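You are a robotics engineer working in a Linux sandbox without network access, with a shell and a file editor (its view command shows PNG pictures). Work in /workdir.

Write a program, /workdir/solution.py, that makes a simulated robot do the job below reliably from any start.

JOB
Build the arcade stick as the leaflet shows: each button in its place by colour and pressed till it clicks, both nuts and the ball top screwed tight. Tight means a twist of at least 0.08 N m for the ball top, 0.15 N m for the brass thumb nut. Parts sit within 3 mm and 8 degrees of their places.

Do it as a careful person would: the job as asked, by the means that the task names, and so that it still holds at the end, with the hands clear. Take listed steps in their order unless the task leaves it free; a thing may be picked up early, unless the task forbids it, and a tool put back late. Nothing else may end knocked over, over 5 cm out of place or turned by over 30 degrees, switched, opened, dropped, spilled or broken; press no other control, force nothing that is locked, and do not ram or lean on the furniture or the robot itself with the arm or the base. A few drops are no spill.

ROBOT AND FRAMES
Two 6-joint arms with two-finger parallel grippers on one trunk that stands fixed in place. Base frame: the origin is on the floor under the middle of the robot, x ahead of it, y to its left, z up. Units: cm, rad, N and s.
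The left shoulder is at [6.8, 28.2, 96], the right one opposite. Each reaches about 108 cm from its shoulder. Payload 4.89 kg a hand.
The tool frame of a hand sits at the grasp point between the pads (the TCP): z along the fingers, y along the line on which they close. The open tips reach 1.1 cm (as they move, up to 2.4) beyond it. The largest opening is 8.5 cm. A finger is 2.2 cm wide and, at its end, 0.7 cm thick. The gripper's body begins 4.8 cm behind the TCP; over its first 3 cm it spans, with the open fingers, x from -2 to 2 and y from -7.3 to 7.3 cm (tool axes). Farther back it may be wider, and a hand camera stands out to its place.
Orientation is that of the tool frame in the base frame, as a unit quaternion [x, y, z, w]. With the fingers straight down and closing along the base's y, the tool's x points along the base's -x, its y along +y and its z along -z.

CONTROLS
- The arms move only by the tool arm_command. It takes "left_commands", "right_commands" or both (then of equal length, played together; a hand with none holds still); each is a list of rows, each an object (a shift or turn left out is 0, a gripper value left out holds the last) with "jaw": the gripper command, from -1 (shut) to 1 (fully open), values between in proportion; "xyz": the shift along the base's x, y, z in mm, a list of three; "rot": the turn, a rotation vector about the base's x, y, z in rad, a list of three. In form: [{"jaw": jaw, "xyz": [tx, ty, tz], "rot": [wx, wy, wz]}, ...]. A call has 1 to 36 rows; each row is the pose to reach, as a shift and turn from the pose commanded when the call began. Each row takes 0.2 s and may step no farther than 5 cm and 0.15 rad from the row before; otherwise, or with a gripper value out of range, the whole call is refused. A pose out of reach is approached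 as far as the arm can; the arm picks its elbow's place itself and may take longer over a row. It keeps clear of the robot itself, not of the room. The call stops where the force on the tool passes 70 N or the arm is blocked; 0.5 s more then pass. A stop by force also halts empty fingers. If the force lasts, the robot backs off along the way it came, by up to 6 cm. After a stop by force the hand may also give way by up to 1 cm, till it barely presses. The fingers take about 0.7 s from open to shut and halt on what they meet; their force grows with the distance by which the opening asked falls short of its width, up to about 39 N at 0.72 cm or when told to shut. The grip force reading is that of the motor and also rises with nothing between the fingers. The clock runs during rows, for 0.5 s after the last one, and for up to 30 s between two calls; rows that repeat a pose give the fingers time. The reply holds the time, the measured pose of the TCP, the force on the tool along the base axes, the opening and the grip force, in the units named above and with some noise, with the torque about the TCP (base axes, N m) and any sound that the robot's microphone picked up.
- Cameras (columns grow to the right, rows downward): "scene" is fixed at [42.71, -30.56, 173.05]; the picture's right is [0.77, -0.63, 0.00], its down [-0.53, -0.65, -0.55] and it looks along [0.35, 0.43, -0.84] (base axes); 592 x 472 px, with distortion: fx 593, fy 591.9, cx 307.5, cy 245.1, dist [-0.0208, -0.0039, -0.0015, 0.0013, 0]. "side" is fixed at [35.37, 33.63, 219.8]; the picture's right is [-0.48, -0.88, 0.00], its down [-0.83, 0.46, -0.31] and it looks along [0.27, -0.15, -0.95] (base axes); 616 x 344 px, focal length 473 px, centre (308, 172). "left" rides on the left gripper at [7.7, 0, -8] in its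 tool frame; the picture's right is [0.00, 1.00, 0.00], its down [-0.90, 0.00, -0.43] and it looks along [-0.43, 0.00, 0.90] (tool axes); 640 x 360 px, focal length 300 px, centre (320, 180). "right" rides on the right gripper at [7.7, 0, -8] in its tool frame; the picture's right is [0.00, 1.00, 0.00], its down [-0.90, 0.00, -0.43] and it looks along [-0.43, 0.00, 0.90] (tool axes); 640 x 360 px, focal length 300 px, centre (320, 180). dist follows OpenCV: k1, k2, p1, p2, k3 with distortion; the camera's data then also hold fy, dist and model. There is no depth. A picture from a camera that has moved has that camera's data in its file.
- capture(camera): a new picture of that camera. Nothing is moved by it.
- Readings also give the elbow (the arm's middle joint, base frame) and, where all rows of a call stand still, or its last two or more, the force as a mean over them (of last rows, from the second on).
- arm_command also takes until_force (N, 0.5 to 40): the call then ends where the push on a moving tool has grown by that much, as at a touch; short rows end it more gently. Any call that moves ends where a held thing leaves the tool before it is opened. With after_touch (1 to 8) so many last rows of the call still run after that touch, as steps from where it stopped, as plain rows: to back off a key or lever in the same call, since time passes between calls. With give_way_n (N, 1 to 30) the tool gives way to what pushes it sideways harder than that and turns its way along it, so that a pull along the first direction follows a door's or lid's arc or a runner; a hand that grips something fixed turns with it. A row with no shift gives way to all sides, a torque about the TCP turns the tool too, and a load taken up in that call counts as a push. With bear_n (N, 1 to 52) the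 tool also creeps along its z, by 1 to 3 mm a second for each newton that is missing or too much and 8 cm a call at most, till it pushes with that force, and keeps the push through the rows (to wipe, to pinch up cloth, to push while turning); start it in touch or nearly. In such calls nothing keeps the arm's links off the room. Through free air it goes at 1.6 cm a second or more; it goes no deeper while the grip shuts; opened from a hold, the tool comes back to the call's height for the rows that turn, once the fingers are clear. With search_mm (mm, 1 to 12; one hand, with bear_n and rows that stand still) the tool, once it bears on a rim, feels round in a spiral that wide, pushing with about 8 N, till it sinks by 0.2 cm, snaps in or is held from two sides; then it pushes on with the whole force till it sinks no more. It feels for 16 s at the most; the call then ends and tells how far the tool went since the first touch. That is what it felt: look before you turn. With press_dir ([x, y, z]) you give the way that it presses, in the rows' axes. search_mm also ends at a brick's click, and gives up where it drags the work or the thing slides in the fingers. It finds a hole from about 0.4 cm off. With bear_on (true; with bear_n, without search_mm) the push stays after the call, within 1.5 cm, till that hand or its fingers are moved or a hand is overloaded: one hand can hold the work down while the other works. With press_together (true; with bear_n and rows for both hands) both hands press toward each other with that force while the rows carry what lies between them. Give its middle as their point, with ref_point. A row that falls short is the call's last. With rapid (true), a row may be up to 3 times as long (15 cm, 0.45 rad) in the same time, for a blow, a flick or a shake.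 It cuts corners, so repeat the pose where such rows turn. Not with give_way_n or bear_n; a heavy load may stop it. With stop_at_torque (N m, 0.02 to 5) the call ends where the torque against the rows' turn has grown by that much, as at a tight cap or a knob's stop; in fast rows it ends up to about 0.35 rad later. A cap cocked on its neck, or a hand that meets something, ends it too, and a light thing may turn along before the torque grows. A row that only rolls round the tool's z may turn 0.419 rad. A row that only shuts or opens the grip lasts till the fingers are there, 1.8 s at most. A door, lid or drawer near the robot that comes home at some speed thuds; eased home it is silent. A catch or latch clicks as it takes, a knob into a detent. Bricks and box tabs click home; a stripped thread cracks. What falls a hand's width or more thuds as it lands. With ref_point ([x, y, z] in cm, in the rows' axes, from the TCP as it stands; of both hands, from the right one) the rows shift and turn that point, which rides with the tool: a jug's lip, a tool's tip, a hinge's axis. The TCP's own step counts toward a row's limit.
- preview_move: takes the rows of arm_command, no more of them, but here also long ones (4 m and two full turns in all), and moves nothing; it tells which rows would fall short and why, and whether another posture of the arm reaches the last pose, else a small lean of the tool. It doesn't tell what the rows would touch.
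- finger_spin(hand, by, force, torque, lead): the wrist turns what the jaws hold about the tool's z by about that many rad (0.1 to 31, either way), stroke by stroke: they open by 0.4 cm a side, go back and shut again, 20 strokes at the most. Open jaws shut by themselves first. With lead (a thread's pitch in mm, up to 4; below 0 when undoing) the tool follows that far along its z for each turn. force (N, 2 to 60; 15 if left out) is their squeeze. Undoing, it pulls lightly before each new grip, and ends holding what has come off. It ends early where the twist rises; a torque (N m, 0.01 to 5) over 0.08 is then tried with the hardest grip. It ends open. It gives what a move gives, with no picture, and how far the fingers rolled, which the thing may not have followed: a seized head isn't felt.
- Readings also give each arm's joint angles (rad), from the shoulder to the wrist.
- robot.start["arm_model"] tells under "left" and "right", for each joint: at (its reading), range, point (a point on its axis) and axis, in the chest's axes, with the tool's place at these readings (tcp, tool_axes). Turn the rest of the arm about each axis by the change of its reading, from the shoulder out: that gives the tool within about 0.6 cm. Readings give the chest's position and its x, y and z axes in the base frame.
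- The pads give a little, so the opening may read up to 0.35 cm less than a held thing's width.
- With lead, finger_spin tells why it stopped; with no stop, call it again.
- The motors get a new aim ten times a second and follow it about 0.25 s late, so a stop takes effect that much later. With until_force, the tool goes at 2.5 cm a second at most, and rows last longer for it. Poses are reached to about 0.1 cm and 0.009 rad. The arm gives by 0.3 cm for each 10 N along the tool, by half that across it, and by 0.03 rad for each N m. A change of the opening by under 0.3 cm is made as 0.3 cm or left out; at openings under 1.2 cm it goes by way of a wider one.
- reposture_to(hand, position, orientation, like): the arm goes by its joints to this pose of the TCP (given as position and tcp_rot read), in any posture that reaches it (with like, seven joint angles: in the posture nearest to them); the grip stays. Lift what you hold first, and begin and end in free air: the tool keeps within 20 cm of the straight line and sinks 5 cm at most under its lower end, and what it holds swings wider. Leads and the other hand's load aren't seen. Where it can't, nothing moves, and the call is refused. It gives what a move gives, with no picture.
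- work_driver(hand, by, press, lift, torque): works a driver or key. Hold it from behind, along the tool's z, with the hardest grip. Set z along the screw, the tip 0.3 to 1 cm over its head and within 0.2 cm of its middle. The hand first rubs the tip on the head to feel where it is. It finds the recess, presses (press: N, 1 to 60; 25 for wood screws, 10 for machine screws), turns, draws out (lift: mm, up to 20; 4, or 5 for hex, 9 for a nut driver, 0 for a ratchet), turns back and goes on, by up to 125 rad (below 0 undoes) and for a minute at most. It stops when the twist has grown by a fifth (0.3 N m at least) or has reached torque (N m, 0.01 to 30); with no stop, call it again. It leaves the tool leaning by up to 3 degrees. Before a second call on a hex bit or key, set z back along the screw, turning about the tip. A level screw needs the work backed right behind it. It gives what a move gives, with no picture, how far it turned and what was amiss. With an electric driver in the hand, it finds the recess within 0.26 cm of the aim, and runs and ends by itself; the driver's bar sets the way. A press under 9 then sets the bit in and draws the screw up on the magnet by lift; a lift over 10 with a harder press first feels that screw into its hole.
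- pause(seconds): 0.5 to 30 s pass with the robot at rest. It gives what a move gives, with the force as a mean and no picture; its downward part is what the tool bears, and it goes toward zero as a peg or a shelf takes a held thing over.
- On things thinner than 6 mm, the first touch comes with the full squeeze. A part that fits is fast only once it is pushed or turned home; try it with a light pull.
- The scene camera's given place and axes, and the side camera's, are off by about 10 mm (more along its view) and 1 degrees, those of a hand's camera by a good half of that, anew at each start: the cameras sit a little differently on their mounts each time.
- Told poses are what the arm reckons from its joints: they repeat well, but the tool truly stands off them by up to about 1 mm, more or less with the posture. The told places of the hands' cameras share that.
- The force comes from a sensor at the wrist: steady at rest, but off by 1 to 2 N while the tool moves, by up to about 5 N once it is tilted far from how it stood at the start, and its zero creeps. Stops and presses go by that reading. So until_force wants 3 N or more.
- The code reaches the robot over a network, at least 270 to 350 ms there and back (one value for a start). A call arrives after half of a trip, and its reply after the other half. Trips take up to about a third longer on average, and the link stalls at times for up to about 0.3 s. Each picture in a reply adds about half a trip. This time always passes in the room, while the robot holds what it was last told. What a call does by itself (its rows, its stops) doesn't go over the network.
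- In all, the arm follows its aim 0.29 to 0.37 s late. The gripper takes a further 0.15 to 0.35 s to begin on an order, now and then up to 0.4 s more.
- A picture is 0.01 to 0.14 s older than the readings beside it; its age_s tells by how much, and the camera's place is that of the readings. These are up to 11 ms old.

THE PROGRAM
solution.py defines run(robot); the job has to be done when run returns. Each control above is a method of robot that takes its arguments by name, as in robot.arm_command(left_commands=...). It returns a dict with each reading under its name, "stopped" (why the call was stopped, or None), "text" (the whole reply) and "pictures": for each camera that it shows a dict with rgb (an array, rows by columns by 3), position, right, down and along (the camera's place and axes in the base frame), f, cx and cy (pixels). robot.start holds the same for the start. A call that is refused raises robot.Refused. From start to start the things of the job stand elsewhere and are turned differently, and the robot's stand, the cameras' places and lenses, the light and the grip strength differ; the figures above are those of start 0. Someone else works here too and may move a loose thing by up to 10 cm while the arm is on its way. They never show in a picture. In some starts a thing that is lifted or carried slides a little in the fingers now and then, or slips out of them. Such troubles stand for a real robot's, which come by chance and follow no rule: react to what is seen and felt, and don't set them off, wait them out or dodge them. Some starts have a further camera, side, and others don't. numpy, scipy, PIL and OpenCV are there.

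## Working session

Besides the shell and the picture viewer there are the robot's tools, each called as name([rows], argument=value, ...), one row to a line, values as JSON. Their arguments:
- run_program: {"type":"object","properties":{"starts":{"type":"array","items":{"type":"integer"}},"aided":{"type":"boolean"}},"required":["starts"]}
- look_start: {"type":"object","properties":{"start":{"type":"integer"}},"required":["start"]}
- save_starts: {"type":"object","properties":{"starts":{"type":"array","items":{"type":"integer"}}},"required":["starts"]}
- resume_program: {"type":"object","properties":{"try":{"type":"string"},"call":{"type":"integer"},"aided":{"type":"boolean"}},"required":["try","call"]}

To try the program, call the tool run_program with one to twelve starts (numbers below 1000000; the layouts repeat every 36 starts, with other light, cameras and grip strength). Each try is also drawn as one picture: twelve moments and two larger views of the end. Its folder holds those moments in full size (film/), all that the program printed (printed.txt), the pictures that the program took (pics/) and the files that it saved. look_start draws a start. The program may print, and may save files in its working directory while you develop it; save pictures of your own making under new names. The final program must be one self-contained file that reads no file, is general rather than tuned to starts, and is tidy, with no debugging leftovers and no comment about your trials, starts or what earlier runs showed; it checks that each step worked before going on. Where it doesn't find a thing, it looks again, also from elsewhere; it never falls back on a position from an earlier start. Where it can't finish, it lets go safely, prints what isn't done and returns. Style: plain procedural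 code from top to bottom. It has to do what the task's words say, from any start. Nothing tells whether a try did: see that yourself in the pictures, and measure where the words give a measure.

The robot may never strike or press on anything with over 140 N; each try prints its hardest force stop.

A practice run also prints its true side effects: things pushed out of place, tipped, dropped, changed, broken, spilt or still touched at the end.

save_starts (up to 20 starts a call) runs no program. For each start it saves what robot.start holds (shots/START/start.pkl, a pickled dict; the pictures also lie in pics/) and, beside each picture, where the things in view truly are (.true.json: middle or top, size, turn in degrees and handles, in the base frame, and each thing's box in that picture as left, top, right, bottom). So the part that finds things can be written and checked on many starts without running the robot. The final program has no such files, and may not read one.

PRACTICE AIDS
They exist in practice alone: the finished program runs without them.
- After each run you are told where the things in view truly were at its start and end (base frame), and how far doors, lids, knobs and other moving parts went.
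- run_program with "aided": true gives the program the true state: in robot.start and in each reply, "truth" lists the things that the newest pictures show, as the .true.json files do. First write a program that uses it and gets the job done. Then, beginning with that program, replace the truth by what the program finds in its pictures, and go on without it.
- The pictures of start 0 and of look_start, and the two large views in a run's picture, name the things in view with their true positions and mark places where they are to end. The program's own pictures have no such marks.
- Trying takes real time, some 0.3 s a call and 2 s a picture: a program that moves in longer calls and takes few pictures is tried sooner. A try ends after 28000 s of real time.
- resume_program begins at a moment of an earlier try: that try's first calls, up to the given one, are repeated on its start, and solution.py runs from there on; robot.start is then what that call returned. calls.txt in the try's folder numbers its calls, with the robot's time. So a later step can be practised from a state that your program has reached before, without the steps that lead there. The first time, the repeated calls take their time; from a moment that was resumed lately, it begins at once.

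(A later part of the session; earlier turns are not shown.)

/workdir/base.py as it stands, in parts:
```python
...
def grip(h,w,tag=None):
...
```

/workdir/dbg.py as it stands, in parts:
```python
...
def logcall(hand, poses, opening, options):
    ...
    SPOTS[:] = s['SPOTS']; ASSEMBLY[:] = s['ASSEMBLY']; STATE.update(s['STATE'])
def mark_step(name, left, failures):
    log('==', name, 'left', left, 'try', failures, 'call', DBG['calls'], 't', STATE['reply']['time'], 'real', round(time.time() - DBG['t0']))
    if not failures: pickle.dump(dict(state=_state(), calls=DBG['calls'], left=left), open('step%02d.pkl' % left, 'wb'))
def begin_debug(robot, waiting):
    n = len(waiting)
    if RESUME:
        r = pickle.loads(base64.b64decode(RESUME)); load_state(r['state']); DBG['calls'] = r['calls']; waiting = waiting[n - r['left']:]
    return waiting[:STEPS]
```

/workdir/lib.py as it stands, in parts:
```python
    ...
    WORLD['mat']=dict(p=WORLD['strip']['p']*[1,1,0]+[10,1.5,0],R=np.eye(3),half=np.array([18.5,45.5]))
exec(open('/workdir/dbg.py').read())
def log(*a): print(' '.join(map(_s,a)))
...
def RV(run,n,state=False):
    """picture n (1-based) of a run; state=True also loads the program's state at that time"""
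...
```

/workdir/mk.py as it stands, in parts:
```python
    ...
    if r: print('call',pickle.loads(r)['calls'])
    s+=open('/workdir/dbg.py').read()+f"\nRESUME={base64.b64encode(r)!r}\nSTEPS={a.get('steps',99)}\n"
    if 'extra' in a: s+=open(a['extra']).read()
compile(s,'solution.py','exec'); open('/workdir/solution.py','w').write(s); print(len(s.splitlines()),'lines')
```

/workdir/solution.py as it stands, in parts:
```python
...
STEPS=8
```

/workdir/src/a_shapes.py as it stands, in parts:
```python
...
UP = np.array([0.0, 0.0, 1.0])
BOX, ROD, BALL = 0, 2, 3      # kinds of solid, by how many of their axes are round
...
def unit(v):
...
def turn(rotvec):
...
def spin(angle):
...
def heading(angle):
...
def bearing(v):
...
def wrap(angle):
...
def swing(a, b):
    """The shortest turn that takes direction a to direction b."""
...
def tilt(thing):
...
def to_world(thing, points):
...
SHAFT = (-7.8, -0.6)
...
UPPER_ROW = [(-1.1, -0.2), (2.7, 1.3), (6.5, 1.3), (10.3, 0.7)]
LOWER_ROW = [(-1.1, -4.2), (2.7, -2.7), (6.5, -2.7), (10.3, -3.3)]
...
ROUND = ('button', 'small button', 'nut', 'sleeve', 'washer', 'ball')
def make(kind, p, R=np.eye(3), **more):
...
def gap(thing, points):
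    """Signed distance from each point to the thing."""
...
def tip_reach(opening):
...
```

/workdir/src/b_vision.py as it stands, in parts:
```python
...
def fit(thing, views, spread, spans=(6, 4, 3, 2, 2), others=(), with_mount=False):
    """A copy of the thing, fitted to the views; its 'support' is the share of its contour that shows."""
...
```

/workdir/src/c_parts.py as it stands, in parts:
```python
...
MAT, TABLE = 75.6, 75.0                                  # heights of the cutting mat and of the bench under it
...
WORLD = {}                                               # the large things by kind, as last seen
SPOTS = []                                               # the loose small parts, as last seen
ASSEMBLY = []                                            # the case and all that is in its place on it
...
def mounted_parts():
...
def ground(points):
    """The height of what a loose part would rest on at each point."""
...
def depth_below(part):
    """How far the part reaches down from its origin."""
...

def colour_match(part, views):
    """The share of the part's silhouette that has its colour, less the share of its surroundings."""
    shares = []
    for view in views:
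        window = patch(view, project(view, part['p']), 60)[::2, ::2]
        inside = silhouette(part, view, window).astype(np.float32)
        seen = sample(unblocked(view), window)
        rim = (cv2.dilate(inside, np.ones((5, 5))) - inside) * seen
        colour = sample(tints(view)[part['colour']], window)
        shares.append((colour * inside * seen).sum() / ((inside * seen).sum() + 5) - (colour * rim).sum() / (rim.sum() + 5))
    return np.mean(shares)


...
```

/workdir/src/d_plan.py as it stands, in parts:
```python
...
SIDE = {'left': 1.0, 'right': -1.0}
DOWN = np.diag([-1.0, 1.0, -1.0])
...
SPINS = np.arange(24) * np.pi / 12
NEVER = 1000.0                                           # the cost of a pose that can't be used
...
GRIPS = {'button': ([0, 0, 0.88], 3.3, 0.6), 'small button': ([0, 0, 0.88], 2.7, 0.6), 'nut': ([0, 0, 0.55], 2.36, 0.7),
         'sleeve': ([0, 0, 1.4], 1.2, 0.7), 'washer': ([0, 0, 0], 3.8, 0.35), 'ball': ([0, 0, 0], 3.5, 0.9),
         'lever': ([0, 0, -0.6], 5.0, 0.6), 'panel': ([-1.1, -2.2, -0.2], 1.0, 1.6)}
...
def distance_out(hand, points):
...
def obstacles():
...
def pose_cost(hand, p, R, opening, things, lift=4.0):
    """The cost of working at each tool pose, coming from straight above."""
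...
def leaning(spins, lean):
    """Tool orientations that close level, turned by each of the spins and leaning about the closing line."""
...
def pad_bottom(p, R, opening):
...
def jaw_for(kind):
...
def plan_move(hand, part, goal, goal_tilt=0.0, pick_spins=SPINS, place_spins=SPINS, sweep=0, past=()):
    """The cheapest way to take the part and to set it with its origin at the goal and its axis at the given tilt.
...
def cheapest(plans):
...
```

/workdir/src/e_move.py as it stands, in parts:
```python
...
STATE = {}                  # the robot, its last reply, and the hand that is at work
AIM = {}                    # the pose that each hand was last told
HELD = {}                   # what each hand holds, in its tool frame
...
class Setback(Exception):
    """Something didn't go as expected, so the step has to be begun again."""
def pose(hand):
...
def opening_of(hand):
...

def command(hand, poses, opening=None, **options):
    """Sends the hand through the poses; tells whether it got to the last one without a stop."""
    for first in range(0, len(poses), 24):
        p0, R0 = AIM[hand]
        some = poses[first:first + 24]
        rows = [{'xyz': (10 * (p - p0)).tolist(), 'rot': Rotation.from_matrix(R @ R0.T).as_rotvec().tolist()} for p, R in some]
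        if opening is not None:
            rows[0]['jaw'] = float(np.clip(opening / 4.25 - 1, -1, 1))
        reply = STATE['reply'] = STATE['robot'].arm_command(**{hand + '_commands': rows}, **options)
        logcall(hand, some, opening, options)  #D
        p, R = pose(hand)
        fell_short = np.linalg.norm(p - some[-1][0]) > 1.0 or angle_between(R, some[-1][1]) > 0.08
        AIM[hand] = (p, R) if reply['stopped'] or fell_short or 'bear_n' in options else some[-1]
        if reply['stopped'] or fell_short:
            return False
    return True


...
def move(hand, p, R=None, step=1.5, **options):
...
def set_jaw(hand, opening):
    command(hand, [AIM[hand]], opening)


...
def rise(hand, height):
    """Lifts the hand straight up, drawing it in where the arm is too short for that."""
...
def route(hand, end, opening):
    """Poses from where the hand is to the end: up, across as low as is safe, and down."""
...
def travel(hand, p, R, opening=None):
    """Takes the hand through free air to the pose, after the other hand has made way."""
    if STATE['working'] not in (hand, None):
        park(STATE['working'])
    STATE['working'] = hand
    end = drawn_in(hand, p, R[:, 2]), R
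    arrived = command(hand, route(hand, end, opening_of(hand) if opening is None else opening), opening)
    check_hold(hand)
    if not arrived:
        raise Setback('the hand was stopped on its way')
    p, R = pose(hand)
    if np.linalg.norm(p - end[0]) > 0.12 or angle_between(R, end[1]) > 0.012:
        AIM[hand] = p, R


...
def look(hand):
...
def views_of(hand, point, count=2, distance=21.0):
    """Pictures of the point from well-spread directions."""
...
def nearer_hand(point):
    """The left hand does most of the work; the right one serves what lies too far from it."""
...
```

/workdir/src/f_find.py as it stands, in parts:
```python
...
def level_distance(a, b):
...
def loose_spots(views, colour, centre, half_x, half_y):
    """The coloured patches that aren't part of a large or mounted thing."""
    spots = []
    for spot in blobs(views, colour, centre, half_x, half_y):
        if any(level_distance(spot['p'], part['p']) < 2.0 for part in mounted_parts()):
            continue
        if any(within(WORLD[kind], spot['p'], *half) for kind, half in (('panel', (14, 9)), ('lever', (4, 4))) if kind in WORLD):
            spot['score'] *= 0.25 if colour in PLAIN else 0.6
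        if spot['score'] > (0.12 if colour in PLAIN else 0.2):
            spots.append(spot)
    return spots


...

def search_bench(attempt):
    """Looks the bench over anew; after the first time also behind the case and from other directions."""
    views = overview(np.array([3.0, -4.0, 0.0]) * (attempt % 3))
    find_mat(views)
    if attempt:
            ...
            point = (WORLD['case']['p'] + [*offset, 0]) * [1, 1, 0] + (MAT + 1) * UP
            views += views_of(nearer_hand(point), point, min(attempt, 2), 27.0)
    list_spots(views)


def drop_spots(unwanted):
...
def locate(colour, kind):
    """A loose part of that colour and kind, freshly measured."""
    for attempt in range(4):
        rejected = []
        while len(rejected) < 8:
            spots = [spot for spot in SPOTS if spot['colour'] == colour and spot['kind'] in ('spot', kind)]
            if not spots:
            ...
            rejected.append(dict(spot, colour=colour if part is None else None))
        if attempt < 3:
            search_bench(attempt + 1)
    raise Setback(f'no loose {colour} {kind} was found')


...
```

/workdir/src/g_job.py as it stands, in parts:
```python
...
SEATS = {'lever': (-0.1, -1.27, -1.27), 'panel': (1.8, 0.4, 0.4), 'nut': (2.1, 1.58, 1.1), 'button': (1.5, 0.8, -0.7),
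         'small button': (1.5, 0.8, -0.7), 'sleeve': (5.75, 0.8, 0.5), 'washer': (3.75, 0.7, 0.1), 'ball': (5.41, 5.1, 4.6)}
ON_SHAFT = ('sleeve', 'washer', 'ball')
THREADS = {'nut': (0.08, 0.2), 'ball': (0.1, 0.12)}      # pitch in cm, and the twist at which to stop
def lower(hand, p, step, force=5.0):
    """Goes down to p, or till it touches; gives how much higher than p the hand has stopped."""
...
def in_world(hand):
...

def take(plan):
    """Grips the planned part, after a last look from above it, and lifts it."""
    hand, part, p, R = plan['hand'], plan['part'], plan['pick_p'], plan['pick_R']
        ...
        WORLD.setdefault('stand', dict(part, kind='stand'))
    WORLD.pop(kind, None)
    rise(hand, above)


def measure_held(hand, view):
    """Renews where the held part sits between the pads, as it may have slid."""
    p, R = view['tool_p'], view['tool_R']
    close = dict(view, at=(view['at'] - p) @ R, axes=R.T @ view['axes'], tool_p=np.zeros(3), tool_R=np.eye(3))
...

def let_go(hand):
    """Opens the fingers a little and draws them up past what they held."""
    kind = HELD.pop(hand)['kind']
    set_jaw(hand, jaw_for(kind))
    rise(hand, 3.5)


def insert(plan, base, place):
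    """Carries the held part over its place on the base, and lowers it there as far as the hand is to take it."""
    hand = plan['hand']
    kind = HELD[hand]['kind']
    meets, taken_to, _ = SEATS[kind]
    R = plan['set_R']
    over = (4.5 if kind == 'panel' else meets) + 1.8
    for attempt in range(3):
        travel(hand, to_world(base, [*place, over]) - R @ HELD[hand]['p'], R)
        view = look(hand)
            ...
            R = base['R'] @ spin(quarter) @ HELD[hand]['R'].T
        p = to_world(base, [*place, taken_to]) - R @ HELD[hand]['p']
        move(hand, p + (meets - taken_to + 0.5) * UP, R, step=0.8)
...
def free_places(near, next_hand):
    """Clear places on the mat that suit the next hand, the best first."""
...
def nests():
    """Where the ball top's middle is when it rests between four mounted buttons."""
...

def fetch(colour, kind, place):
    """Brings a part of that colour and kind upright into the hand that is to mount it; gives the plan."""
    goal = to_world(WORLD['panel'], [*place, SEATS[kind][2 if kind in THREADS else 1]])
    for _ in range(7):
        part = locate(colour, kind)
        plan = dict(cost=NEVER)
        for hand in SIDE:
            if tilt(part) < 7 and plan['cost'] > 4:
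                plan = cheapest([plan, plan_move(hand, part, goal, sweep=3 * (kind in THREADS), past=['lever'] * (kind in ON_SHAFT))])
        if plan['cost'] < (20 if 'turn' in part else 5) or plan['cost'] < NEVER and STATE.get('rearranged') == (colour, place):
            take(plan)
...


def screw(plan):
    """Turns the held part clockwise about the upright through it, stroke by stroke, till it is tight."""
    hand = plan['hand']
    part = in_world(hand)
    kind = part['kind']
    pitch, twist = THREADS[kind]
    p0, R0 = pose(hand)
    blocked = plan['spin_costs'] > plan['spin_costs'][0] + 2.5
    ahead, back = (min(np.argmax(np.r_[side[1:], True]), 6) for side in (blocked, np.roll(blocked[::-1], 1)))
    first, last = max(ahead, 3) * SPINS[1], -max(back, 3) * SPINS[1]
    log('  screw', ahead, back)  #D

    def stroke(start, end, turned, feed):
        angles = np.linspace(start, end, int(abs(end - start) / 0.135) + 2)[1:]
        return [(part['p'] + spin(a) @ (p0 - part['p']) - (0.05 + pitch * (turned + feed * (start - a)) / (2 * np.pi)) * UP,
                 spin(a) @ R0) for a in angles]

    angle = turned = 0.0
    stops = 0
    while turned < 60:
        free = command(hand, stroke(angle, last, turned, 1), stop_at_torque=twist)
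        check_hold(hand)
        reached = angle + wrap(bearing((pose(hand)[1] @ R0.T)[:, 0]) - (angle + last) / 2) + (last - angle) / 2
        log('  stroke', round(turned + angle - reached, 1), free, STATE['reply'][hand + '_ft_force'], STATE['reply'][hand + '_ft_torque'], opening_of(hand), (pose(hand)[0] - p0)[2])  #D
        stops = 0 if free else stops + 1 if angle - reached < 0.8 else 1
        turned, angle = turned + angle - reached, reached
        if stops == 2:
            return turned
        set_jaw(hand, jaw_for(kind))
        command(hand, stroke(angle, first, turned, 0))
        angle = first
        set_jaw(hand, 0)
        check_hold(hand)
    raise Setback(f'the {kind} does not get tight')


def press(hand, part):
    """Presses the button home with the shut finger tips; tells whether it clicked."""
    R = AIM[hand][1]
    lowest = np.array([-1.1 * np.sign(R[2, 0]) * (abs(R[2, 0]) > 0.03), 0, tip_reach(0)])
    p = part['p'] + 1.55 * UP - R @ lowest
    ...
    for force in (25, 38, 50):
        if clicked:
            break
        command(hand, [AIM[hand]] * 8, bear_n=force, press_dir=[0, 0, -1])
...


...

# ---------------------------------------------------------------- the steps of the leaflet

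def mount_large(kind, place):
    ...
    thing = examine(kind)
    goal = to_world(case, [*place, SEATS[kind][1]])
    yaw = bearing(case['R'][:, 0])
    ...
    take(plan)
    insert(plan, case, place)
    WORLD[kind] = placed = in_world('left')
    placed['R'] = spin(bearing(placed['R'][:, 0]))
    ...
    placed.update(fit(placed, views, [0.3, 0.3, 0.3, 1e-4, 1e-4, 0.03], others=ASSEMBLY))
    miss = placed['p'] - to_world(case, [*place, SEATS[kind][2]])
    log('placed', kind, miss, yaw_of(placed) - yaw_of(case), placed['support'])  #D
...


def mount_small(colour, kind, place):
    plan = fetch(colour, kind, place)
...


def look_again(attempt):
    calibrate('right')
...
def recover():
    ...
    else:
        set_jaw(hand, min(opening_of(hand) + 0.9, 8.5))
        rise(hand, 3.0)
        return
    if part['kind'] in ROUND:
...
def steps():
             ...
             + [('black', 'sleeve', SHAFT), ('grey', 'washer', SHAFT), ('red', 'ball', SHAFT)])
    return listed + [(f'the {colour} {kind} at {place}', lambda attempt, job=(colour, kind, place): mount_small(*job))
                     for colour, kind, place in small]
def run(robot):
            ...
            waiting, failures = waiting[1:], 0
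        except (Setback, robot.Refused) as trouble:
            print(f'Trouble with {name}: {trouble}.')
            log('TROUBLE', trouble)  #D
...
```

```bash
cd /workdir && python3 - <<'E'
s=open('/workdir/src/g_job.py').read()
def sub(a,b,new):
    global s
    i=s.index(a); j=s.index(b,i); s=s[:i]+new+s[j:]
def rep(a,b):
    global s
    assert s.count(a)==1,(s.count(a),a); s=s.replace(a,b)
rep('''def take(plan):
    """Grips the planned part, after a last look from above it, and lifts it."""''','''def grip(plan):
    """Grips the planned part, after a last look from above it; gives how far to lift it to be clear."""''')
rep('''    WORLD.pop(kind, None)
    rise(hand, above)
''','''    WORLD.pop(kind, None)
    return above


def take(plan):
    rise(plan['hand'], grip(plan))
''')
rep('''def let_go(hand):
    """Opens the fingers a little and draws them up past what they held."""
    kind = HELD.pop(hand)['kind']
    set_jaw(hand, jaw_for(kind))
    rise(hand, 3.5)
''','''def let_go(hand):
    """Opens the fingers a little and draws them up past what they held."""
    set_jaw(hand, jaw_for(HELD.pop(hand)['kind']) if hand in HELD else opening_of(hand) + 0.9)
    rise(hand, 3.5)


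def place_of(kind, place, height):
    """The point at that height over a part's place. The studs belong to the case, the shaft to the lever unit."""
    if kind in ('lever', 'panel'):
        return to_world(WORLD['case'], [*place, height])
    point = WORLD['lever']['p'] if kind in ON_SHAFT else to_world(WORLD['case' if kind == 'nut' else 'panel'], [*place, 0])
    return np.r_[point[:2], WORLD['panel']['p'][2] + height]
''')
rep("def insert(plan, base, place):","def insert(plan, place):")
rep("""    R = plan['set_R']
    over =""","""    base = WORLD['panel' if kind in ROUND else 'case']
    R = plan['set_R']
    over =""")
rep("to_world(base, [*place, over])","place_of(kind, place, over)")
rep("to_world(base, [*place, taken_to])","place_of(kind, place, taken_to)")
rep("goal = to_world(WORLD['panel'], [*place, SEATS[kind][2 if kind in THREADS else 1]])","goal = place_of(kind, place, SEATS[kind][2 if kind in THREADS else 1])")
sub("def screw(plan):","def press(",'''def screw(plan):
    """Turns the held part clockwise about the upright through it, stroke by stroke, till it is tight."""
    hand = plan['hand']
    part = in_world(hand)
    kind = HELD.pop(hand)['kind']
    pitch, twist = THREADS[kind]
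    p0, R0 = pose(hand)
    blocked = plan['spin_costs'] > plan['spin_costs'][0] + 2.5
    ahead, back = (np.clip(np.argmax(np.r_[side[1:], True]), 3, 6) for side in (blocked, np.roll(blocked[::-1], 1)))
    first, last = ahead * SPINS[1], -back * SPINS[1]
    log('  screw', ahead, back)  #D

    def arc(start, end, turned, feed, step):
        angles = np.linspace(start, end, int(abs(end - start) / step) + 2)[1:]
        return [(part['p'] + spin(a) @ (p0 - part['p']) - (0.05 + pitch * (turned + feed * (start - a)) / (2 * np.pi)) * UP,
                 spin(a) @ R0) for a in angles]

    def regrip(start, turned):
        back = arc(start, first, turned, 0, 0.33)
        command(hand, [AIM[hand]] + back + back[-1:] * 3, {0: jaw_for(kind), len(back) + 3: 0.0}, rapid=True)
        if not -0.4 < opening_of(hand) - GRIPS[kind][1] < 0.25:
            raise Setback(f'the {kind} is no longer between the pads')

    angle = turned = 0.0
    while turned < 55:
        free = command(hand, arc(angle, last, turned, 1, 0.14), stop_at_torque=twist)
        middle = (angle + last) / 2
        reached = middle + wrap(bearing((pose(hand)[1] @ R0.T)[:, 0]) - middle)
        turned += angle - reached
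        log('  stroke', round(turned, 2), free, STATE['reply'][hand + '_ft_force'], STATE['reply'][hand + '_ft_torque'], opening_of(hand), (pose(hand)[0] - p0)[2])  #D
        regrip(reached, turned)
        angle = first
        if free:
            continue

        # A stop is only a hint: the twist itself is raised in small steps and read at rest.
        at_rest = STATE['reply'][hand + '_ft_torque'][2]
        for _ in range(10):
            command(hand, arc(angle, angle - 0.035, turned, 0, 0.1))
            angle -= 0.035
            log('  twist', round(first - angle, 3), STATE['reply'][hand + '_ft_torque'][2], at_rest)  #D
            if STATE['reply'][hand + '_ft_torque'][2] - at_rest > twist:
                return turned
    raise Setback(f'the {kind} does not get tight')


''')
sub("def press(","# ---------------------------------------------------------------- the steps",'''def press(hand, part, R):
    """Presses the button home with the shut finger tips; tells whether it clicked."""
    lowest = np.array([-1.1 * np.sign(R[2, 0]) * (abs(R[2, 0]) > 0.03), 0, tip_reach(0)])
    p = part['p'] + 1.55 * UP - R @ lowest
    travel(hand, p + 3.0 * UP, R, 0.0)
    short = lower(hand, p - 0.2 * UP, 0.3)
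    clicked = 'snap' in STATE['reply']['text']
    for force in (25, 38, 52):
        if clicked or not STATE['reply']['stopped'] and force == 25 and short < 0.05 and abs(STATE['reply'][hand + '_ft_force'][2]) < 0:
            break
        command(hand, [AIM[hand]] * 6, bear_n=force, press_dir=[0, 0, -1])
        clicked = 'snap' in STATE['reply']['text']
        log('  press', force, 'touch', short - 0.2, pose(hand)[0] - p, clicked)  #D
        if pose(hand)[0][2] < p[2] - 0.55:
            break
    rise(hand, 4.0)
    return clicked


def seen_at(part):
    """The part as pictures show it at, or a little over, its place; None if it isn't there."""
    views = views_of(nearer_hand(part['p']), part['p'], 1 if 'button' in part['kind'] else 2, 19.0)
    seen = max((fit(dict(part, p=part['p'] + over * UP), views, [0.05, 0.05, 0.2, 1e-4, 1e-4, 1e-4], (5, 3, 2, 2), ASSEMBLY)
                for over in (0.0, 0.4)), key=lambda seen: seen['support'])
    share = colour_match(seen, views, 0.0)
    log('  seen', seen['p'] - part['p'], seen['support'], share)  #D
    return seen if share > 0.35 and level_distance(seen['p'], part['p']) < 0.3 else None


''')
rep("""    insert(plan, case, place)
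""","""    insert(plan, place)
""")
rep("goal = to_world(case, [*place, SEATS[kind][1]])","goal = place_of(kind, place, SEATS[kind][1])")
rep("miss = placed['p'] - to_world(case, [*place, SEATS[kind][2]])","miss = placed['p'] - place_of(kind, place, SEATS[kind][2])")
sub("def mount_small(","def look_again",'''def mount_small(colour, kind, place, attempt):
    """Fetches a small part and sets it, then screws it tight or presses it home if it is of such a kind."""
    seat = lambda: make(kind, place_of(kind, place, SEATS[kind][2]), colour=colour)
    there = attempt and seen_at(seat())
    if there:
        drop_spots(lambda spot: level_distance(spot['p'], there['p']) < 2)
        plan = plan_mounting(there, there['p'])
        if plan['cost'] >= NEVER:
            raise Setback(f'the {kind} can not be reached')
        if kind in THREADS:
            grip(dict(plan, pick_p=plan['set_p'], pick_R=plan['set_R']))
    else:
        plan = fetch(colour, kind, place)
        insert(plan, place)
    hand = plan['hand']
    if kind in THREADS:
        screw(plan)
    if kind in THREADS or not there:
        let_go(hand)
    if 'button' not in kind or not press(hand, seat(), plan['set_R']):
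        seen = seen_at(seat())
        if seen is None or abs(seen['p'][2] - seat()['p'][2]) > 0.25:
            raise Setback(f'the {kind} is not seen down in its place')
    ASSEMBLY.append(seat())


''')
rep("""        plan = dict(cost=NEVER)
        for hand in SIDE:
            if tilt(part) < 7 and plan['cost'] > 4:
                plan = cheapest([plan, plan_move(hand, part, goal, sweep=3 * (kind in THREADS), past=['lever'] * (kind in ON_SHAFT))])
""","""        plan = plan_mounting(part, goal) if tilt(part) < 7 else dict(cost=NEVER)
""")
rep("def fetch(colour",'''def plan_mounting(part, goal):
    """The left hand mounts the part, unless the right one can do so much more easily."""
    options = dict(sweep=3 * (part['kind'] in THREADS), past=['lever'] * (part['kind'] in ON_SHAFT))
    plan = plan_move('left', part, goal, **options)
    return plan if plan['cost'] < 3.5 else cheapest([plan, plan_move('right', part, goal, **options)])


def fetch(colour''')
rep("mount_small(*job))","mount_small(*job, attempt))")
rep("""        set_jaw(hand, min(opening_of(hand) + 0.9, 8.5))
        rise(hand, 3.0)
        return""","""        let_go(hand)
        return""")
rep("        if clicked or not STATE['reply']['stopped'] and force == 25 and short < 0.05 and abs(STATE['reply'][hand + '_ft_force'][2]) < 0:\n","        if clicked:\n")
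rep("        except (Setback, robot.Refused) as trouble:\n            print(f'Trouble","        except Exception as trouble:\n            log(not isinstance(trouble, Setback) and __import__('traceback').format_exc())  #D\n            print(f'Trouble")
open('/workdir/src/g_job.py','w').write(s)

s=open('/workdir/src/e_move.py').read()
rep('''def command(hand, poses, opening=None, **options):
    """Sends the hand through the poses; tells whether it got to the last one without a stop."""''','''def command(hand, poses, openings=(), **options):
    """Sends the hand through the poses, with openings by row number; tells whether it got there without a stop."""''')
rep("""        if opening is not None:
            rows[0]['jaw'] = float(np.clip(opening / 4.25 - 1, -1, 1))
""","""        for i, row in enumerate(rows, first):
            if i in openings:
                row['jaw'] = float(np.clip(openings[i] / 4.25 - 1, -1, 1))
""")
rep("logcall(hand, some, opening, options)","logcall(hand, some, openings, options)")
rep("    command(hand, [AIM[hand]], opening)","    command(hand, [AIM[hand]], {0: opening})")
rep("    arrived = command(hand, route(hand, end, opening_of(hand) if opening is None else opening), opening)","""    if opening is None:
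        arrived = command(hand, route(hand, end, opening_of(hand)))
    else:
        arrived = command(hand, route(hand, end, opening), {0: opening})""")
open('/workdir/src/e_move.py','w').write(s)

s=open('/workdir/src/c_parts.py').read()
rep('''def colour_match(part, views):
    """The share of the part's silhouette that has its colour, less the share of its surroundings."""''','''def colour_match(part, views, surroundings=1.0):
    """The share of the part's silhouette that has its colour, less the share of its surroundings."""''')
rep("""        shares.append((colour * inside * seen).sum() / ((inside * seen).sum() + 5) - (colour * rim).sum() / (rim.sum() + 5))""","""        shares.append((colour * inside * seen).sum() / ((inside * seen).sum() + 5)
                      - surroundings * (colour * rim).sum() / (rim.sum() + 5))""")
open('/workdir/src/c_parts.py','w').write(s)

s=open('/workdir/src/f_find.py').read()
rep("""        if any(level_distance(spot['p'], part['p']) < 2.0 for part in mounted_parts()):
            continue
""","""        if any(level_distance(spot['p'], part['p']) < 2.0 for part in mounted_parts()):
            continue
        if 'leaflet' in WORLD and gap(WORLD['leaflet'], spot['p']) < 1.0:
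            continue
""")
rep("    for attempt in range(4):\n        rejected = []","    for again in (True, False):\n        rejected = []")
rep("        while len(rejected) < 8:","        while len(rejected) < 5:")
rep("""        if attempt < 3:
            search_bench(attempt + 1)
""","""        if again:
            search_bench()
""")
rep('''def search_bench(attempt):
    """Looks the bench over anew; after the first time also behind the case and from other directions."""
''','''def search_bench():
    """Looks the bench over anew; after the first time also behind the case and from other directions."""
    attempt = STATE['searches'] = STATE.get('searches', -1) + 1
''')
rep("point, min(attempt, 2), 27.0)","point, 1 + (attempt > 2), 27.0)")
open('/workdir/src/f_find.py','w').write(s)
s=open('/workdir/src/g_job.py').read()
rep("    search_bench(attempt)\n","    search_bench()\n")
open('/workdir/src/g_job.py','w').write(s)
s=open('/workdir/dbg.py').read()
rep("    return waiting[:STEPS]","    return [w for w in waiting if not any(k in w[0] for k in SKIP)][:STEPS]")
rep("mark_step(name, left, failures):\n","mark_step(name, left, failures):\n    left = len(steps()) - [w[0] for w in steps()].index(name)\n")
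open('/workdir/dbg.py','w').write(s)
s=open('/workdir/mk.py').read()
rep("""STEPS={a.get('steps',99)}\\n\"""","""STEPS={a.get('steps',99)}\\nSKIP={a.get('skip','@').split(',')}\\n\"""")
open('/workdir/mk.py','w').write(s)
E
cat > t7.py <<'E'
from lib import *
RV('017_start36',55,True)
print([t['kind'] for t in ASSEMBLY], list(WORLD))
AIM['left']=(np.array([60,20,100.]),DOWN)
def show(n,p,t0): print(n,round(p['cost'],2),p.get('hand'),p.get('lean'),'spinok',(p['spin_costs']<NEVER).sum() if 'hand' in p else '',round(time.time()-t0,2))
SPOTS[:]=[]
for kind,ax,pos in(('button',[0,0,1],[80,-8]),('button',[.99,0,.1],[89.7,-28.8]),('button',[.3,0,.95],[80,-26]),('nut',[0,0,-1],[65,7]),('nut',[0,1,0],[65,7]),('nut',[0,.89,.45],[65,7]),('sleeve',[0,1,0],[63,7]),('ball',[0,0,-1],[74.5,18]),('ball',[0,.4,-.9],[74.5,18]),('ball',[1,0,0],[74.5,18])):
    part=make(kind,[*pos,0],swing(UP,unit(ax)),colour='x'); part['p'][2]=ground(part['p'])+depth_below(part)
    t0=time.time(); slope=tilt(part); gt=np.radians(0 if slope<105 else slope-84); lies=dict(part,R=turn([0,gt,0]))
    goals=nests() if kind=='ball' and gt else [p+depth_below(lies)*UP for p in free_places(part,'left')]
    pl=cheapest(plan_move(h,part,g,gt) for g in goals for h in SIDE); show(f'{kind} {slope:.0f} {goals[0]}',pl,t0)
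for a in np.arange(4)*np.pi/2:
    part=make('ball',nests()[0],swing(UP,heading(a)),colour='x'); t0=time.time()
    goals=[p+1.76*UP for p in free_places(part,'left')]; show('from nest',cheapest(plan_move(h,part,g,0) for g in goals for h in SIDE),t0)
for kind,pos in(('sleeve',[70.6,32.9,77.7]),('washer',[68.9,23.5,77.9]),('ball',[68.9,18,78.35])):
    t0=time.time(); show(kind,plan_mounting(make(kind,pos),place_of(kind,SHAFT,SEATS[kind][1])),t0)
for pl in UPPER_ROW+LOWER_ROW:
    t0=time.time(); show(pl,plan_mounting(make('button',[76,0,77.1]),place_of('button',pl,.8)),t0); ASSEMBLY.append(make('button',place_of('button',pl,-.7)))
E
python3 t7.py
```

```text
['case', 'lever', 'panel', 'nut'] ['leaflet', 'mat', 'case', 'strip', 'lever', 'stand', 'panel']
button 0 [74.4 -5.  77.1] 0.0 right [0. 0.] spinok 21 0.12
button 84 [ 70.4 -10.   77.1] 1000.0 None None spinok  0.05
button 18 [ 65.4 -16.   77.1] 0.32 right [-6. -6.] spinok 21 0.14
nut 180 [65.4  -2.   76.89] 4.54 right [138.  42.] spinok 19 0.64
nut 90 [65.4 -2.  76.7] 1000.0 None None spinok  0.12
nut 63 [65.4 -2.  76.7] 1000.0 None None spinok  0.23
sleeve 90 [65.4 -2.  77.7] 5.01 left [-48. -48.] spinok 16 0.21
ball 180 [85.63 15.28 83.06] 3.97 left [138.  42.] spinok 11 0.34
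ball 156 [85.63 15.28 83.06] 1000.0 None None spinok  0.04
ball 90 [74.4  -1.   77.36] 1000.0 None None spinok  0.05
from nest 1000.0 None None spinok  0.04
from nest 4.48 left [-48. -48.] spinok 9 0.16
from nest 4.42 right [48. 48.] spinok 17 0.25
from nest 4.63 right [36. 36.] spinok 22 0.19
sleeve 0.01 left [0. 0.] spinok 21 0.02
washer 0.29 left [0. 0.] spinok 21 0.08
ball 0.09 left [0. 0.] spinok 21 0.03
(-1.1, -0.2) 0.08 left [0. 0.] spinok 22 0.03
(2.7, 1.3) 0.11 left [0. 0.] spinok 22 0.02
(6.5, 1.3) 0.16 left [0. 0.] spinok 22 0.02
(10.3, 0.7) 0.36 left [-6. -6.] spinok 16 0.06
(-1.1, -4.2) 0.08 left [0. 0.] spinok 22 0.03
(2.7, -2.7) 0.17 left [0. 0.] spinok 22 0.03
(6.5, -2.7) 0.39 left [0. 0.] spinok 22 0.07
(10.3, -3.3) 0.25 left [0. 0.] spinok 21 0.06
```

```bash
cd /workdir && cat > ed.py <<'E'
class Ed:
    def __init__(s,f): s.f='/workdir/src/'+[x for x in __import__('os').listdir('/workdir/src') if x.startswith(f)][0]; s.s=open(s.f).read()
    def rep(s,a,b,n=1):
        assert s.s.count(a)==n,(s.s.count(a),a); s.s=s.s.replace(a,b); s.save(); return s
    def sub(s,a,b,new):
        i=s.s.index(a); j=s.s.index(b,i); s.s=s.s[:i]+new+s.s[j:]; s.save(); return s
    def save(s): open(s.f,'w').write(s.s)
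E
python3 - <<'E'
import sys; sys.path.insert(0,'/workdir')
from ed import Ed
d=Ed('d')
d.sub("def pad_bottom(","def cheapest(",'''def pad_corners(p, R, opening):
    corners = np.array([[x, y * (opening / 2 + 0.7), tip_reach(opening)] for x in (-1.1, 1.1) for y in (-1, 1)])
    return p[..., None, :] + corners @ np.swapaxes(R, -1, -2)


def usual_grip(part):
    """Across the part's axis: the frame in which the jaws close level, their spins in it, and the hold's measures."""
    point, width, depth = GRIPS[part['kind']]
    slope = tilt(part)
    return dict(frame=spin(bearing(part['R'][:, 2])) @ turn([0, np.radians(slope), 0]),
                spins=SPINS[::12] if 40 < slope < 172 else SPINS, point=to_world(part, point), width=width, depth=depth)


def level_grips(part):
    """Grips that take a part just as it lies: across it, and from end to end."""
    downhill = bearing(part['R'][:, 2])
    across = dict(usual_grip(part), frame=spin(downhill))
    if part['kind'] == 'ball' or not 40 < tilt(part) < 140:
        return [dict(across, spins=SPINS)]
    ahead, behind = (reach_along(part, way * heading(downhill)) for way in (1, -1))
    return [across, dict(across, spins=SPINS[6::12], width=ahead + behind, point=part['p'] + heading(downhill) * (ahead - behind) / 2)]


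def plan_move(hand, part, hold, goal, goal_tilt=0.0, place_spins=SPINS, sweep=0, past=()):
    """The cheapest way to take the part by the hold, and to set it at the goal with the hold's frame at that tilt.

    With sweep, the hand needs room to turn by that many spins either way at the goal.
    """
    kind, point, width = part['kind'], hold['point'], hold['width']
    opening = width + (1.9 if kind == 'panel' else 0.9)
    things = [thing for thing in obstacles() if thing is not part]
    at_goal = [thing for thing in things if thing['kind'] not in past]
    options = []
    for lean in np.radians(np.arange(-180, 180, 6) if kind in ROUND else [0]):
        R = hold['frame'] @ leaning(hold['spins'], lean)
        set_lean = min(wrap(lean + goal_tilt), wrap(lean - goal_tilt), key=abs)
        slant = np.arccos(np.clip(-R[:, 2, 2], -1, 1))
        cost = 2.5 * slant ** 2 + 0.6 * slant + 3 * np.abs(R[:, 2, 1]) + 2.5 * set_lean ** 2 + 0.6 * abs(set_lean)
        left_tilted = np.arccos(np.clip(part['R'][:, 2] @ R @ leaning([0], set_lean)[0, 2], -1, 1))
        cost += 5 * left_tilted + NEVER * (np.maximum(slant, abs(set_lean)) > 1.06)
        options.append((cost.min(), set_lean, R, cost, left_tilted))
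    best = dict(cost=NEVER)
    for least, set_lean, R, cost, left_tilted in sorted(options, key=lambda option: option[0]):
        if least >= best['cost']:
            break
        p = point - R[:, :, 2] * (tip_reach(width) - hold['depth'])
        corners = pad_corners(p, R, width)
        floor = np.maximum(ground(corners), ground(point)) if kind in ROUND else MAT
        room = point[2] - (ground(point) if kind in ROUND else MAT)
        raised = np.maximum(floor + min(0.15, 0.3 * room) - corners[..., 2], 0).max(1)
        too_high = corners[..., 2].min(1) + raised > point[2] - min(0.25, 0.4 * room)
        p = p + np.outer(raised, UP)
        cost = cost + raised + NEVER * too_high + pose_cost(hand, p, R, opening, things)
        i = cost.argmin()
        if cost[i] >= best['cost']:
            continue
        set_R = leaning(place_spins, set_lean)
        set_p = goal - set_R @ ((part['p'] - p[i]) @ R[i])
        set_costs = pose_cost(hand, set_p, set_R, opening, at_goal)
        swept = np.max([np.roll(set_costs, k) for k in range(-sweep, sweep + 1)], axis=0)
        if left_tilted[i] > 0.7:
            swept += righting_cost(goal, set_R @ R[i].T @ part['R'][:, 2], opening, things)
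        j = swept.argmin()
        if cost[i] + swept[j] < best['cost']:
            best = dict(cost=cost[i] + swept[j], hand=hand, part=part, point=point, width=width, opening=opening, goal=goal,
                        pick_p=p[i], pick_R=R[i], set_p=set_p[j], set_R=set_R[j], spin_costs=np.roll(set_costs, -j))
            best['lean'] = np.degrees([np.arccos(np.clip(-R[i, 2, 2], -1, 1)), set_lean, left_tilted[i]])  #D
    return best


def righting_cost(point, axes, opening, things):
    """For a part left lying at the point along each of the axes, the cost of taking it from its top's side."""
    azimuths = np.arctan2(axes[:, 1], axes[:, 0])
    R = np.vstack([leaning(azimuths, 0.75), leaning(azimuths + np.pi, -0.75)])
    costs = pose_cost(nearer_hand(point), point + 0.4 * UP - 1.7 * R[:, :, 2], R, opening, things)
    return np.minimum(costs.reshape(2, -1).min(0), 6)


''')
d.rep('''def wrist(hand''','''def nearer_hand(point):
    """The left hand does most of the work; the right one serves what lies too far from it."""
    return 'left' if distance_out('left', point) < max(94, distance_out('right', point)) else 'right'


def wrist(hand''')
e=Ed('e')
e.s=e.s[:e.s.index("\n\ndef nearer_hand")]; e.save()
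e.rep("opening_of(hand) < 0.45 * GRIPS[HELD[hand]['kind']][1]","opening_of(hand) < 0.45 * HELD[hand]['width']")
c=Ed('c')
c.sub("def depth_below","def hover",'''def reach_along(part, direction):
    """How far the part reaches from its origin in the direction."""
    way = direction @ part['R']
    return max(centre @ way + (half[0] if k == BALL else half[0] * np.hypot(*way[:2]) + half[2] * abs(way[2]) if k == ROD
                               else half @ np.abs(way)) for k, centre, half in part['shape']['solid'])


''')
c.rep("depth_below(part)","reach_along(part, -UP)",2)
g=Ed('g')
g.rep("""    kind = part['kind']
    point, width, _ = GRIPS[kind]
    top = part['p'][2] + depth_below(dict(part, R=-part['R']))
    above = max(3.0, top + 1.2 - pad_bottom(p, R, width))
""","""    kind, width = part['kind'], plan['width']
    above = max(3.0, part['p'][2] + reach_along(part, UP) + 1.2 - pad_corners(p, R, width)[:, 2].min())
""")
g.rep("travel(hand, p + above * UP, R, jaw_for(kind))","travel(hand, p + above * UP, R, plan['opening'])")
g.rep("""    held = dict(part, p=(seen['p'] - p) @ R, R=R.T @ seen['R'])
    held['p'][1] -= to_world(held, point)[1]
    HELD[hand] = held
""","""    HELD[hand] = dict(part, p=(seen['p'] - p) @ R, R=R.T @ seen['R'], width=width, opening=plan['opening'])
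    HELD[hand]['p'][1] = (part['p'] - plan['point']) @ R[:, 1]
""")
g.rep("jaw_for(HELD.pop(hand)['kind']) if","HELD.pop(hand)['opening'] if")
g.rep("{0: jaw_for(kind), len","{0: plan['opening'], len")
g.rep("opening_of(hand) - GRIPS[kind][1] <","opening_of(hand) - plan['width'] <")
g.rep("0.45 * GRIPS[HELD[hand]['kind']][1]","0.45 * HELD[hand]['width']")
g.sub("def nests():","def plan_mounting",'''def nest():
    """Where the ball top's middle is when it rests between four mounted buttons."""
    return to_world(WORLD['panel'], [*np.mean(UPPER_ROW[1:3] + LOWER_ROW[1:3], axis=0), 1.8])


def plan_rearranging(part, next_hand):
    """Stands the part up, or tips it over if it is upside down; failing that, brings it where that can be done."""
    slope = tilt(part)
    places = free_places(part, next_hand)
    rests = lambda R: [place + reach_along(dict(part, R=R), -UP) * UP for place in places]
    ways = []
    if slope < 105:
        ways.append((usual_grip(part), 0.0, rests(np.eye(3)), 0))
    if part['kind'] == 'ball':
        ways += [(level_grips(part)[0], by, [nest()], 3) for by in np.radians([96, 84, 48, 0])]
    else:
        if slope >= 105:
            ways.append((usual_grip(part), np.radians(slope - 84), rests(turn([0, np.radians(slope - 84), 0])), 0))
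        ways += [(hold, 0.0, rests(part['R']), 5) for hold in level_grips(part)]
    plans = []
    for hold, goal_tilt, goals, penalty in ways:
        if min((plan['cost'] for plan in plans), default=NEVER) > penalty + 5 * np.radians(slope - 96):
            for goal in goals:
                for hand in SIDE:
                    plan = plan_move(hand, part, hold, goal, goal_tilt)
                    plans.append(dict(plan, cost=plan['cost'] + penalty + (hand != nearer_hand(part['p']))))
    return cheapest(plans)


def rearrange(part, next_hand):
    """Sets a part that lies badly, or too far off, on a clear place and more nearly upright."""
    kind = part['kind']
    plan = plan_rearranging(part, next_hand)
    if plan['cost'] >= NEVER:
        part['turn'] = -1
        raise Setback(f'the {kind} can not be reached')
    hand, R, goal = plan['hand'], plan['set_R'], plan['goal']
    log('rearrange', kind, round(tilt(part)), goal)  #D
    take(plan)
    travel(hand, plan['set_p'] + 3 * UP, R)
    measure_held(hand, look(hand))
    p = goal - R @ HELD[hand]['p']
    move(hand, p + 0.9 * UP)
    short = lower(hand, p - 0.1 * UP, 0.1, 3.5)
    log('  set down', short - 0.1)  #D
    if short > 0.75:
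        SPOTS.append(make('spot', goal, colour=None, score=1.0))
        raise Setback('the place was not clear')
    placed = in_world(hand)
    let_go(hand)
    SPOTS.append(dict(placed, turn=1))


''')
g.rep("""    plan = plan_move('left', part, goal, **options)
    return plan if plan['cost'] < 3.5 else cheapest([plan, plan_move('right', part, goal, **options)])""","""    plan = plan_move('left', part, usual_grip(part), goal, **options)
    return plan if plan['cost'] < 3.5 else cheapest([plan, plan_move('right', part, usual_grip(part), goal, **options)])""")
g.rep("""    if kind == 'lever':
        plan = plan_move('left', thing, goal, 0.0, quarters, yaw + quarters)
    else:
        plan = cheapest(plan_move('left', thing, goal, 0.0, [a], [yaw + a], past=['lever']) for a in quarters[::2])
""","""    hold = dict(usual_grip(thing), frame=thing['R'], spins=quarters)
    if kind == 'lever':
        plan = plan_move('left', thing, hold, goal, 0.0, yaw + quarters)
    else:
        plan = cheapest(plan_move('left', thing, dict(hold, spins=[a]), goal, 0.0, [yaw + a], past=['lever']) for a in (0, np.pi))
""")
g.rep("""    for _ in range(7):
        part = locate(colour, kind)""","""    for moves in range(7):
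        part = locate(colour, kind)""")
g.rep("if plan['cost'] < (20 if 'turn' in part else 5) or plan['cost'] < NEVER and STATE.get('rearranged') == (colour, place):","if plan['cost'] < (NEVER if moves else 6):")
g.rep("        STATE['rearranged'] = colour, place\n","")
E
python3 - <<'E'
s=open('/workdir/t7.py').read()
s=s.replace("depth_below(part)","reach_along(part,-UP)")
a=s.index("    t0=time.time(); slope"); b=s.index("for kind,pos in(('sleeve'")
s=s[:a]+"""    for k in range(4):
        t0=time.time(); pl=plan_rearranging(part,'left'); show(f'{" "*k*2}{kind} {tilt(part):.0f} {pl.get("goal")} {pl.get("width",0):.1f}',pl,t0)
        if pl['cost']>=NEVER: break
        part=dict(part,p=pl['goal'],R=pl['set_R']@pl['pick_R'].T@part['R'])
        if tilt(part)<7: break
"""+s[b:s.index("for pl in UPPER")]
open('/workdir/t7.py','w').write(s)
E
python3 t7.py
```

```text
['case', 'lever', 'panel', 'nut'] ['leaflet', 'mat', 'case', 'strip', 'lever', 'stand', 'panel']
button 0 [71.4 -9.  77.1] 3.3 0.19 left [ 6. -6.  0.] spinok 21 0.25
button 84 [ 70.4  -10.    77.18] 3.3 12.5 right [ 0.    0.   84.23] spinok 21 0.27
  button 84 [ 70.4 -10.   77.1] 3.3 3.68 left [ 42.23 -42.     0.  ] spinok 14 0.17
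button 18 [ 68.4 -12.   77.1] 3.3 0.32 right [11.53 -6.    0.  ] spinok 21 0.24
nut 180 [65.4  -2.   76.89] 2.4 13.03 left [42. 42. 96.] spinok 17 1.52
  nut 96 [65.4 -7.  76.7] 2.4 4.89 left [48. 48.  0.] spinok 13 0.19
nut 90 [65.4  -2.   76.78] 2.2 13.09 left [ 0.  0. 90.] spinok 22 0.53
  nut 90 [65.4 -7.  76.7] 2.4 4.36 left [ 42. -48.   0.] spinok 9 0.15
nut 63 [65.4  -2.   76.68] 2.8 10.77 left [ 0.    0.   63.18] spinok 22 0.65
  nut 63 [65.4 -7.  76.7] 2.4 2.3 left [ 33.18 -30.     0.  ] spinok 20 0.41
sleeve 90 [65.4 -7.  77.7] 1.2 5.01 left [ 42. -48.   0.] spinok 16 1.86
ball 180 [85.63 15.28 83.06] 3.5 15.49 left [42. 42. 96.] spinok 11 2.34
  ball 96 [66.4  -2.   77.36] 3.5 5.06 left [ 48. -48.   0.] spinok 9 1.91
ball 156 [85.63 15.28 83.06] 3.5 14.91 left [42.   42.   89.48] spinok 11 2.28
  ball 89 [66.4  -2.   77.36] 3.5 4.48 left [ 41.48 -48.     0.  ] spinok 9 1.74
ball 90 [85.63 15.28 83.06] 3.5 11.34 left [ 6. -6. 90.] spinok 22 2.49
  ball 90 [66.4  -2.   77.36] 3.5 4.45 left [ 42. -48.   0.] spinok 9 1.92
sleeve 0.01 left [0. 0. 0.] spinok 21 0.02
washer 0.29 left [0. 0. 0.] spinok 21 0.08
ball 0.09 left [0. 0. 0.] spinok 21 0.03
```

```bash
cd /workdir && python3 mk.py skip=nut
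```

```text
1691 lines
```

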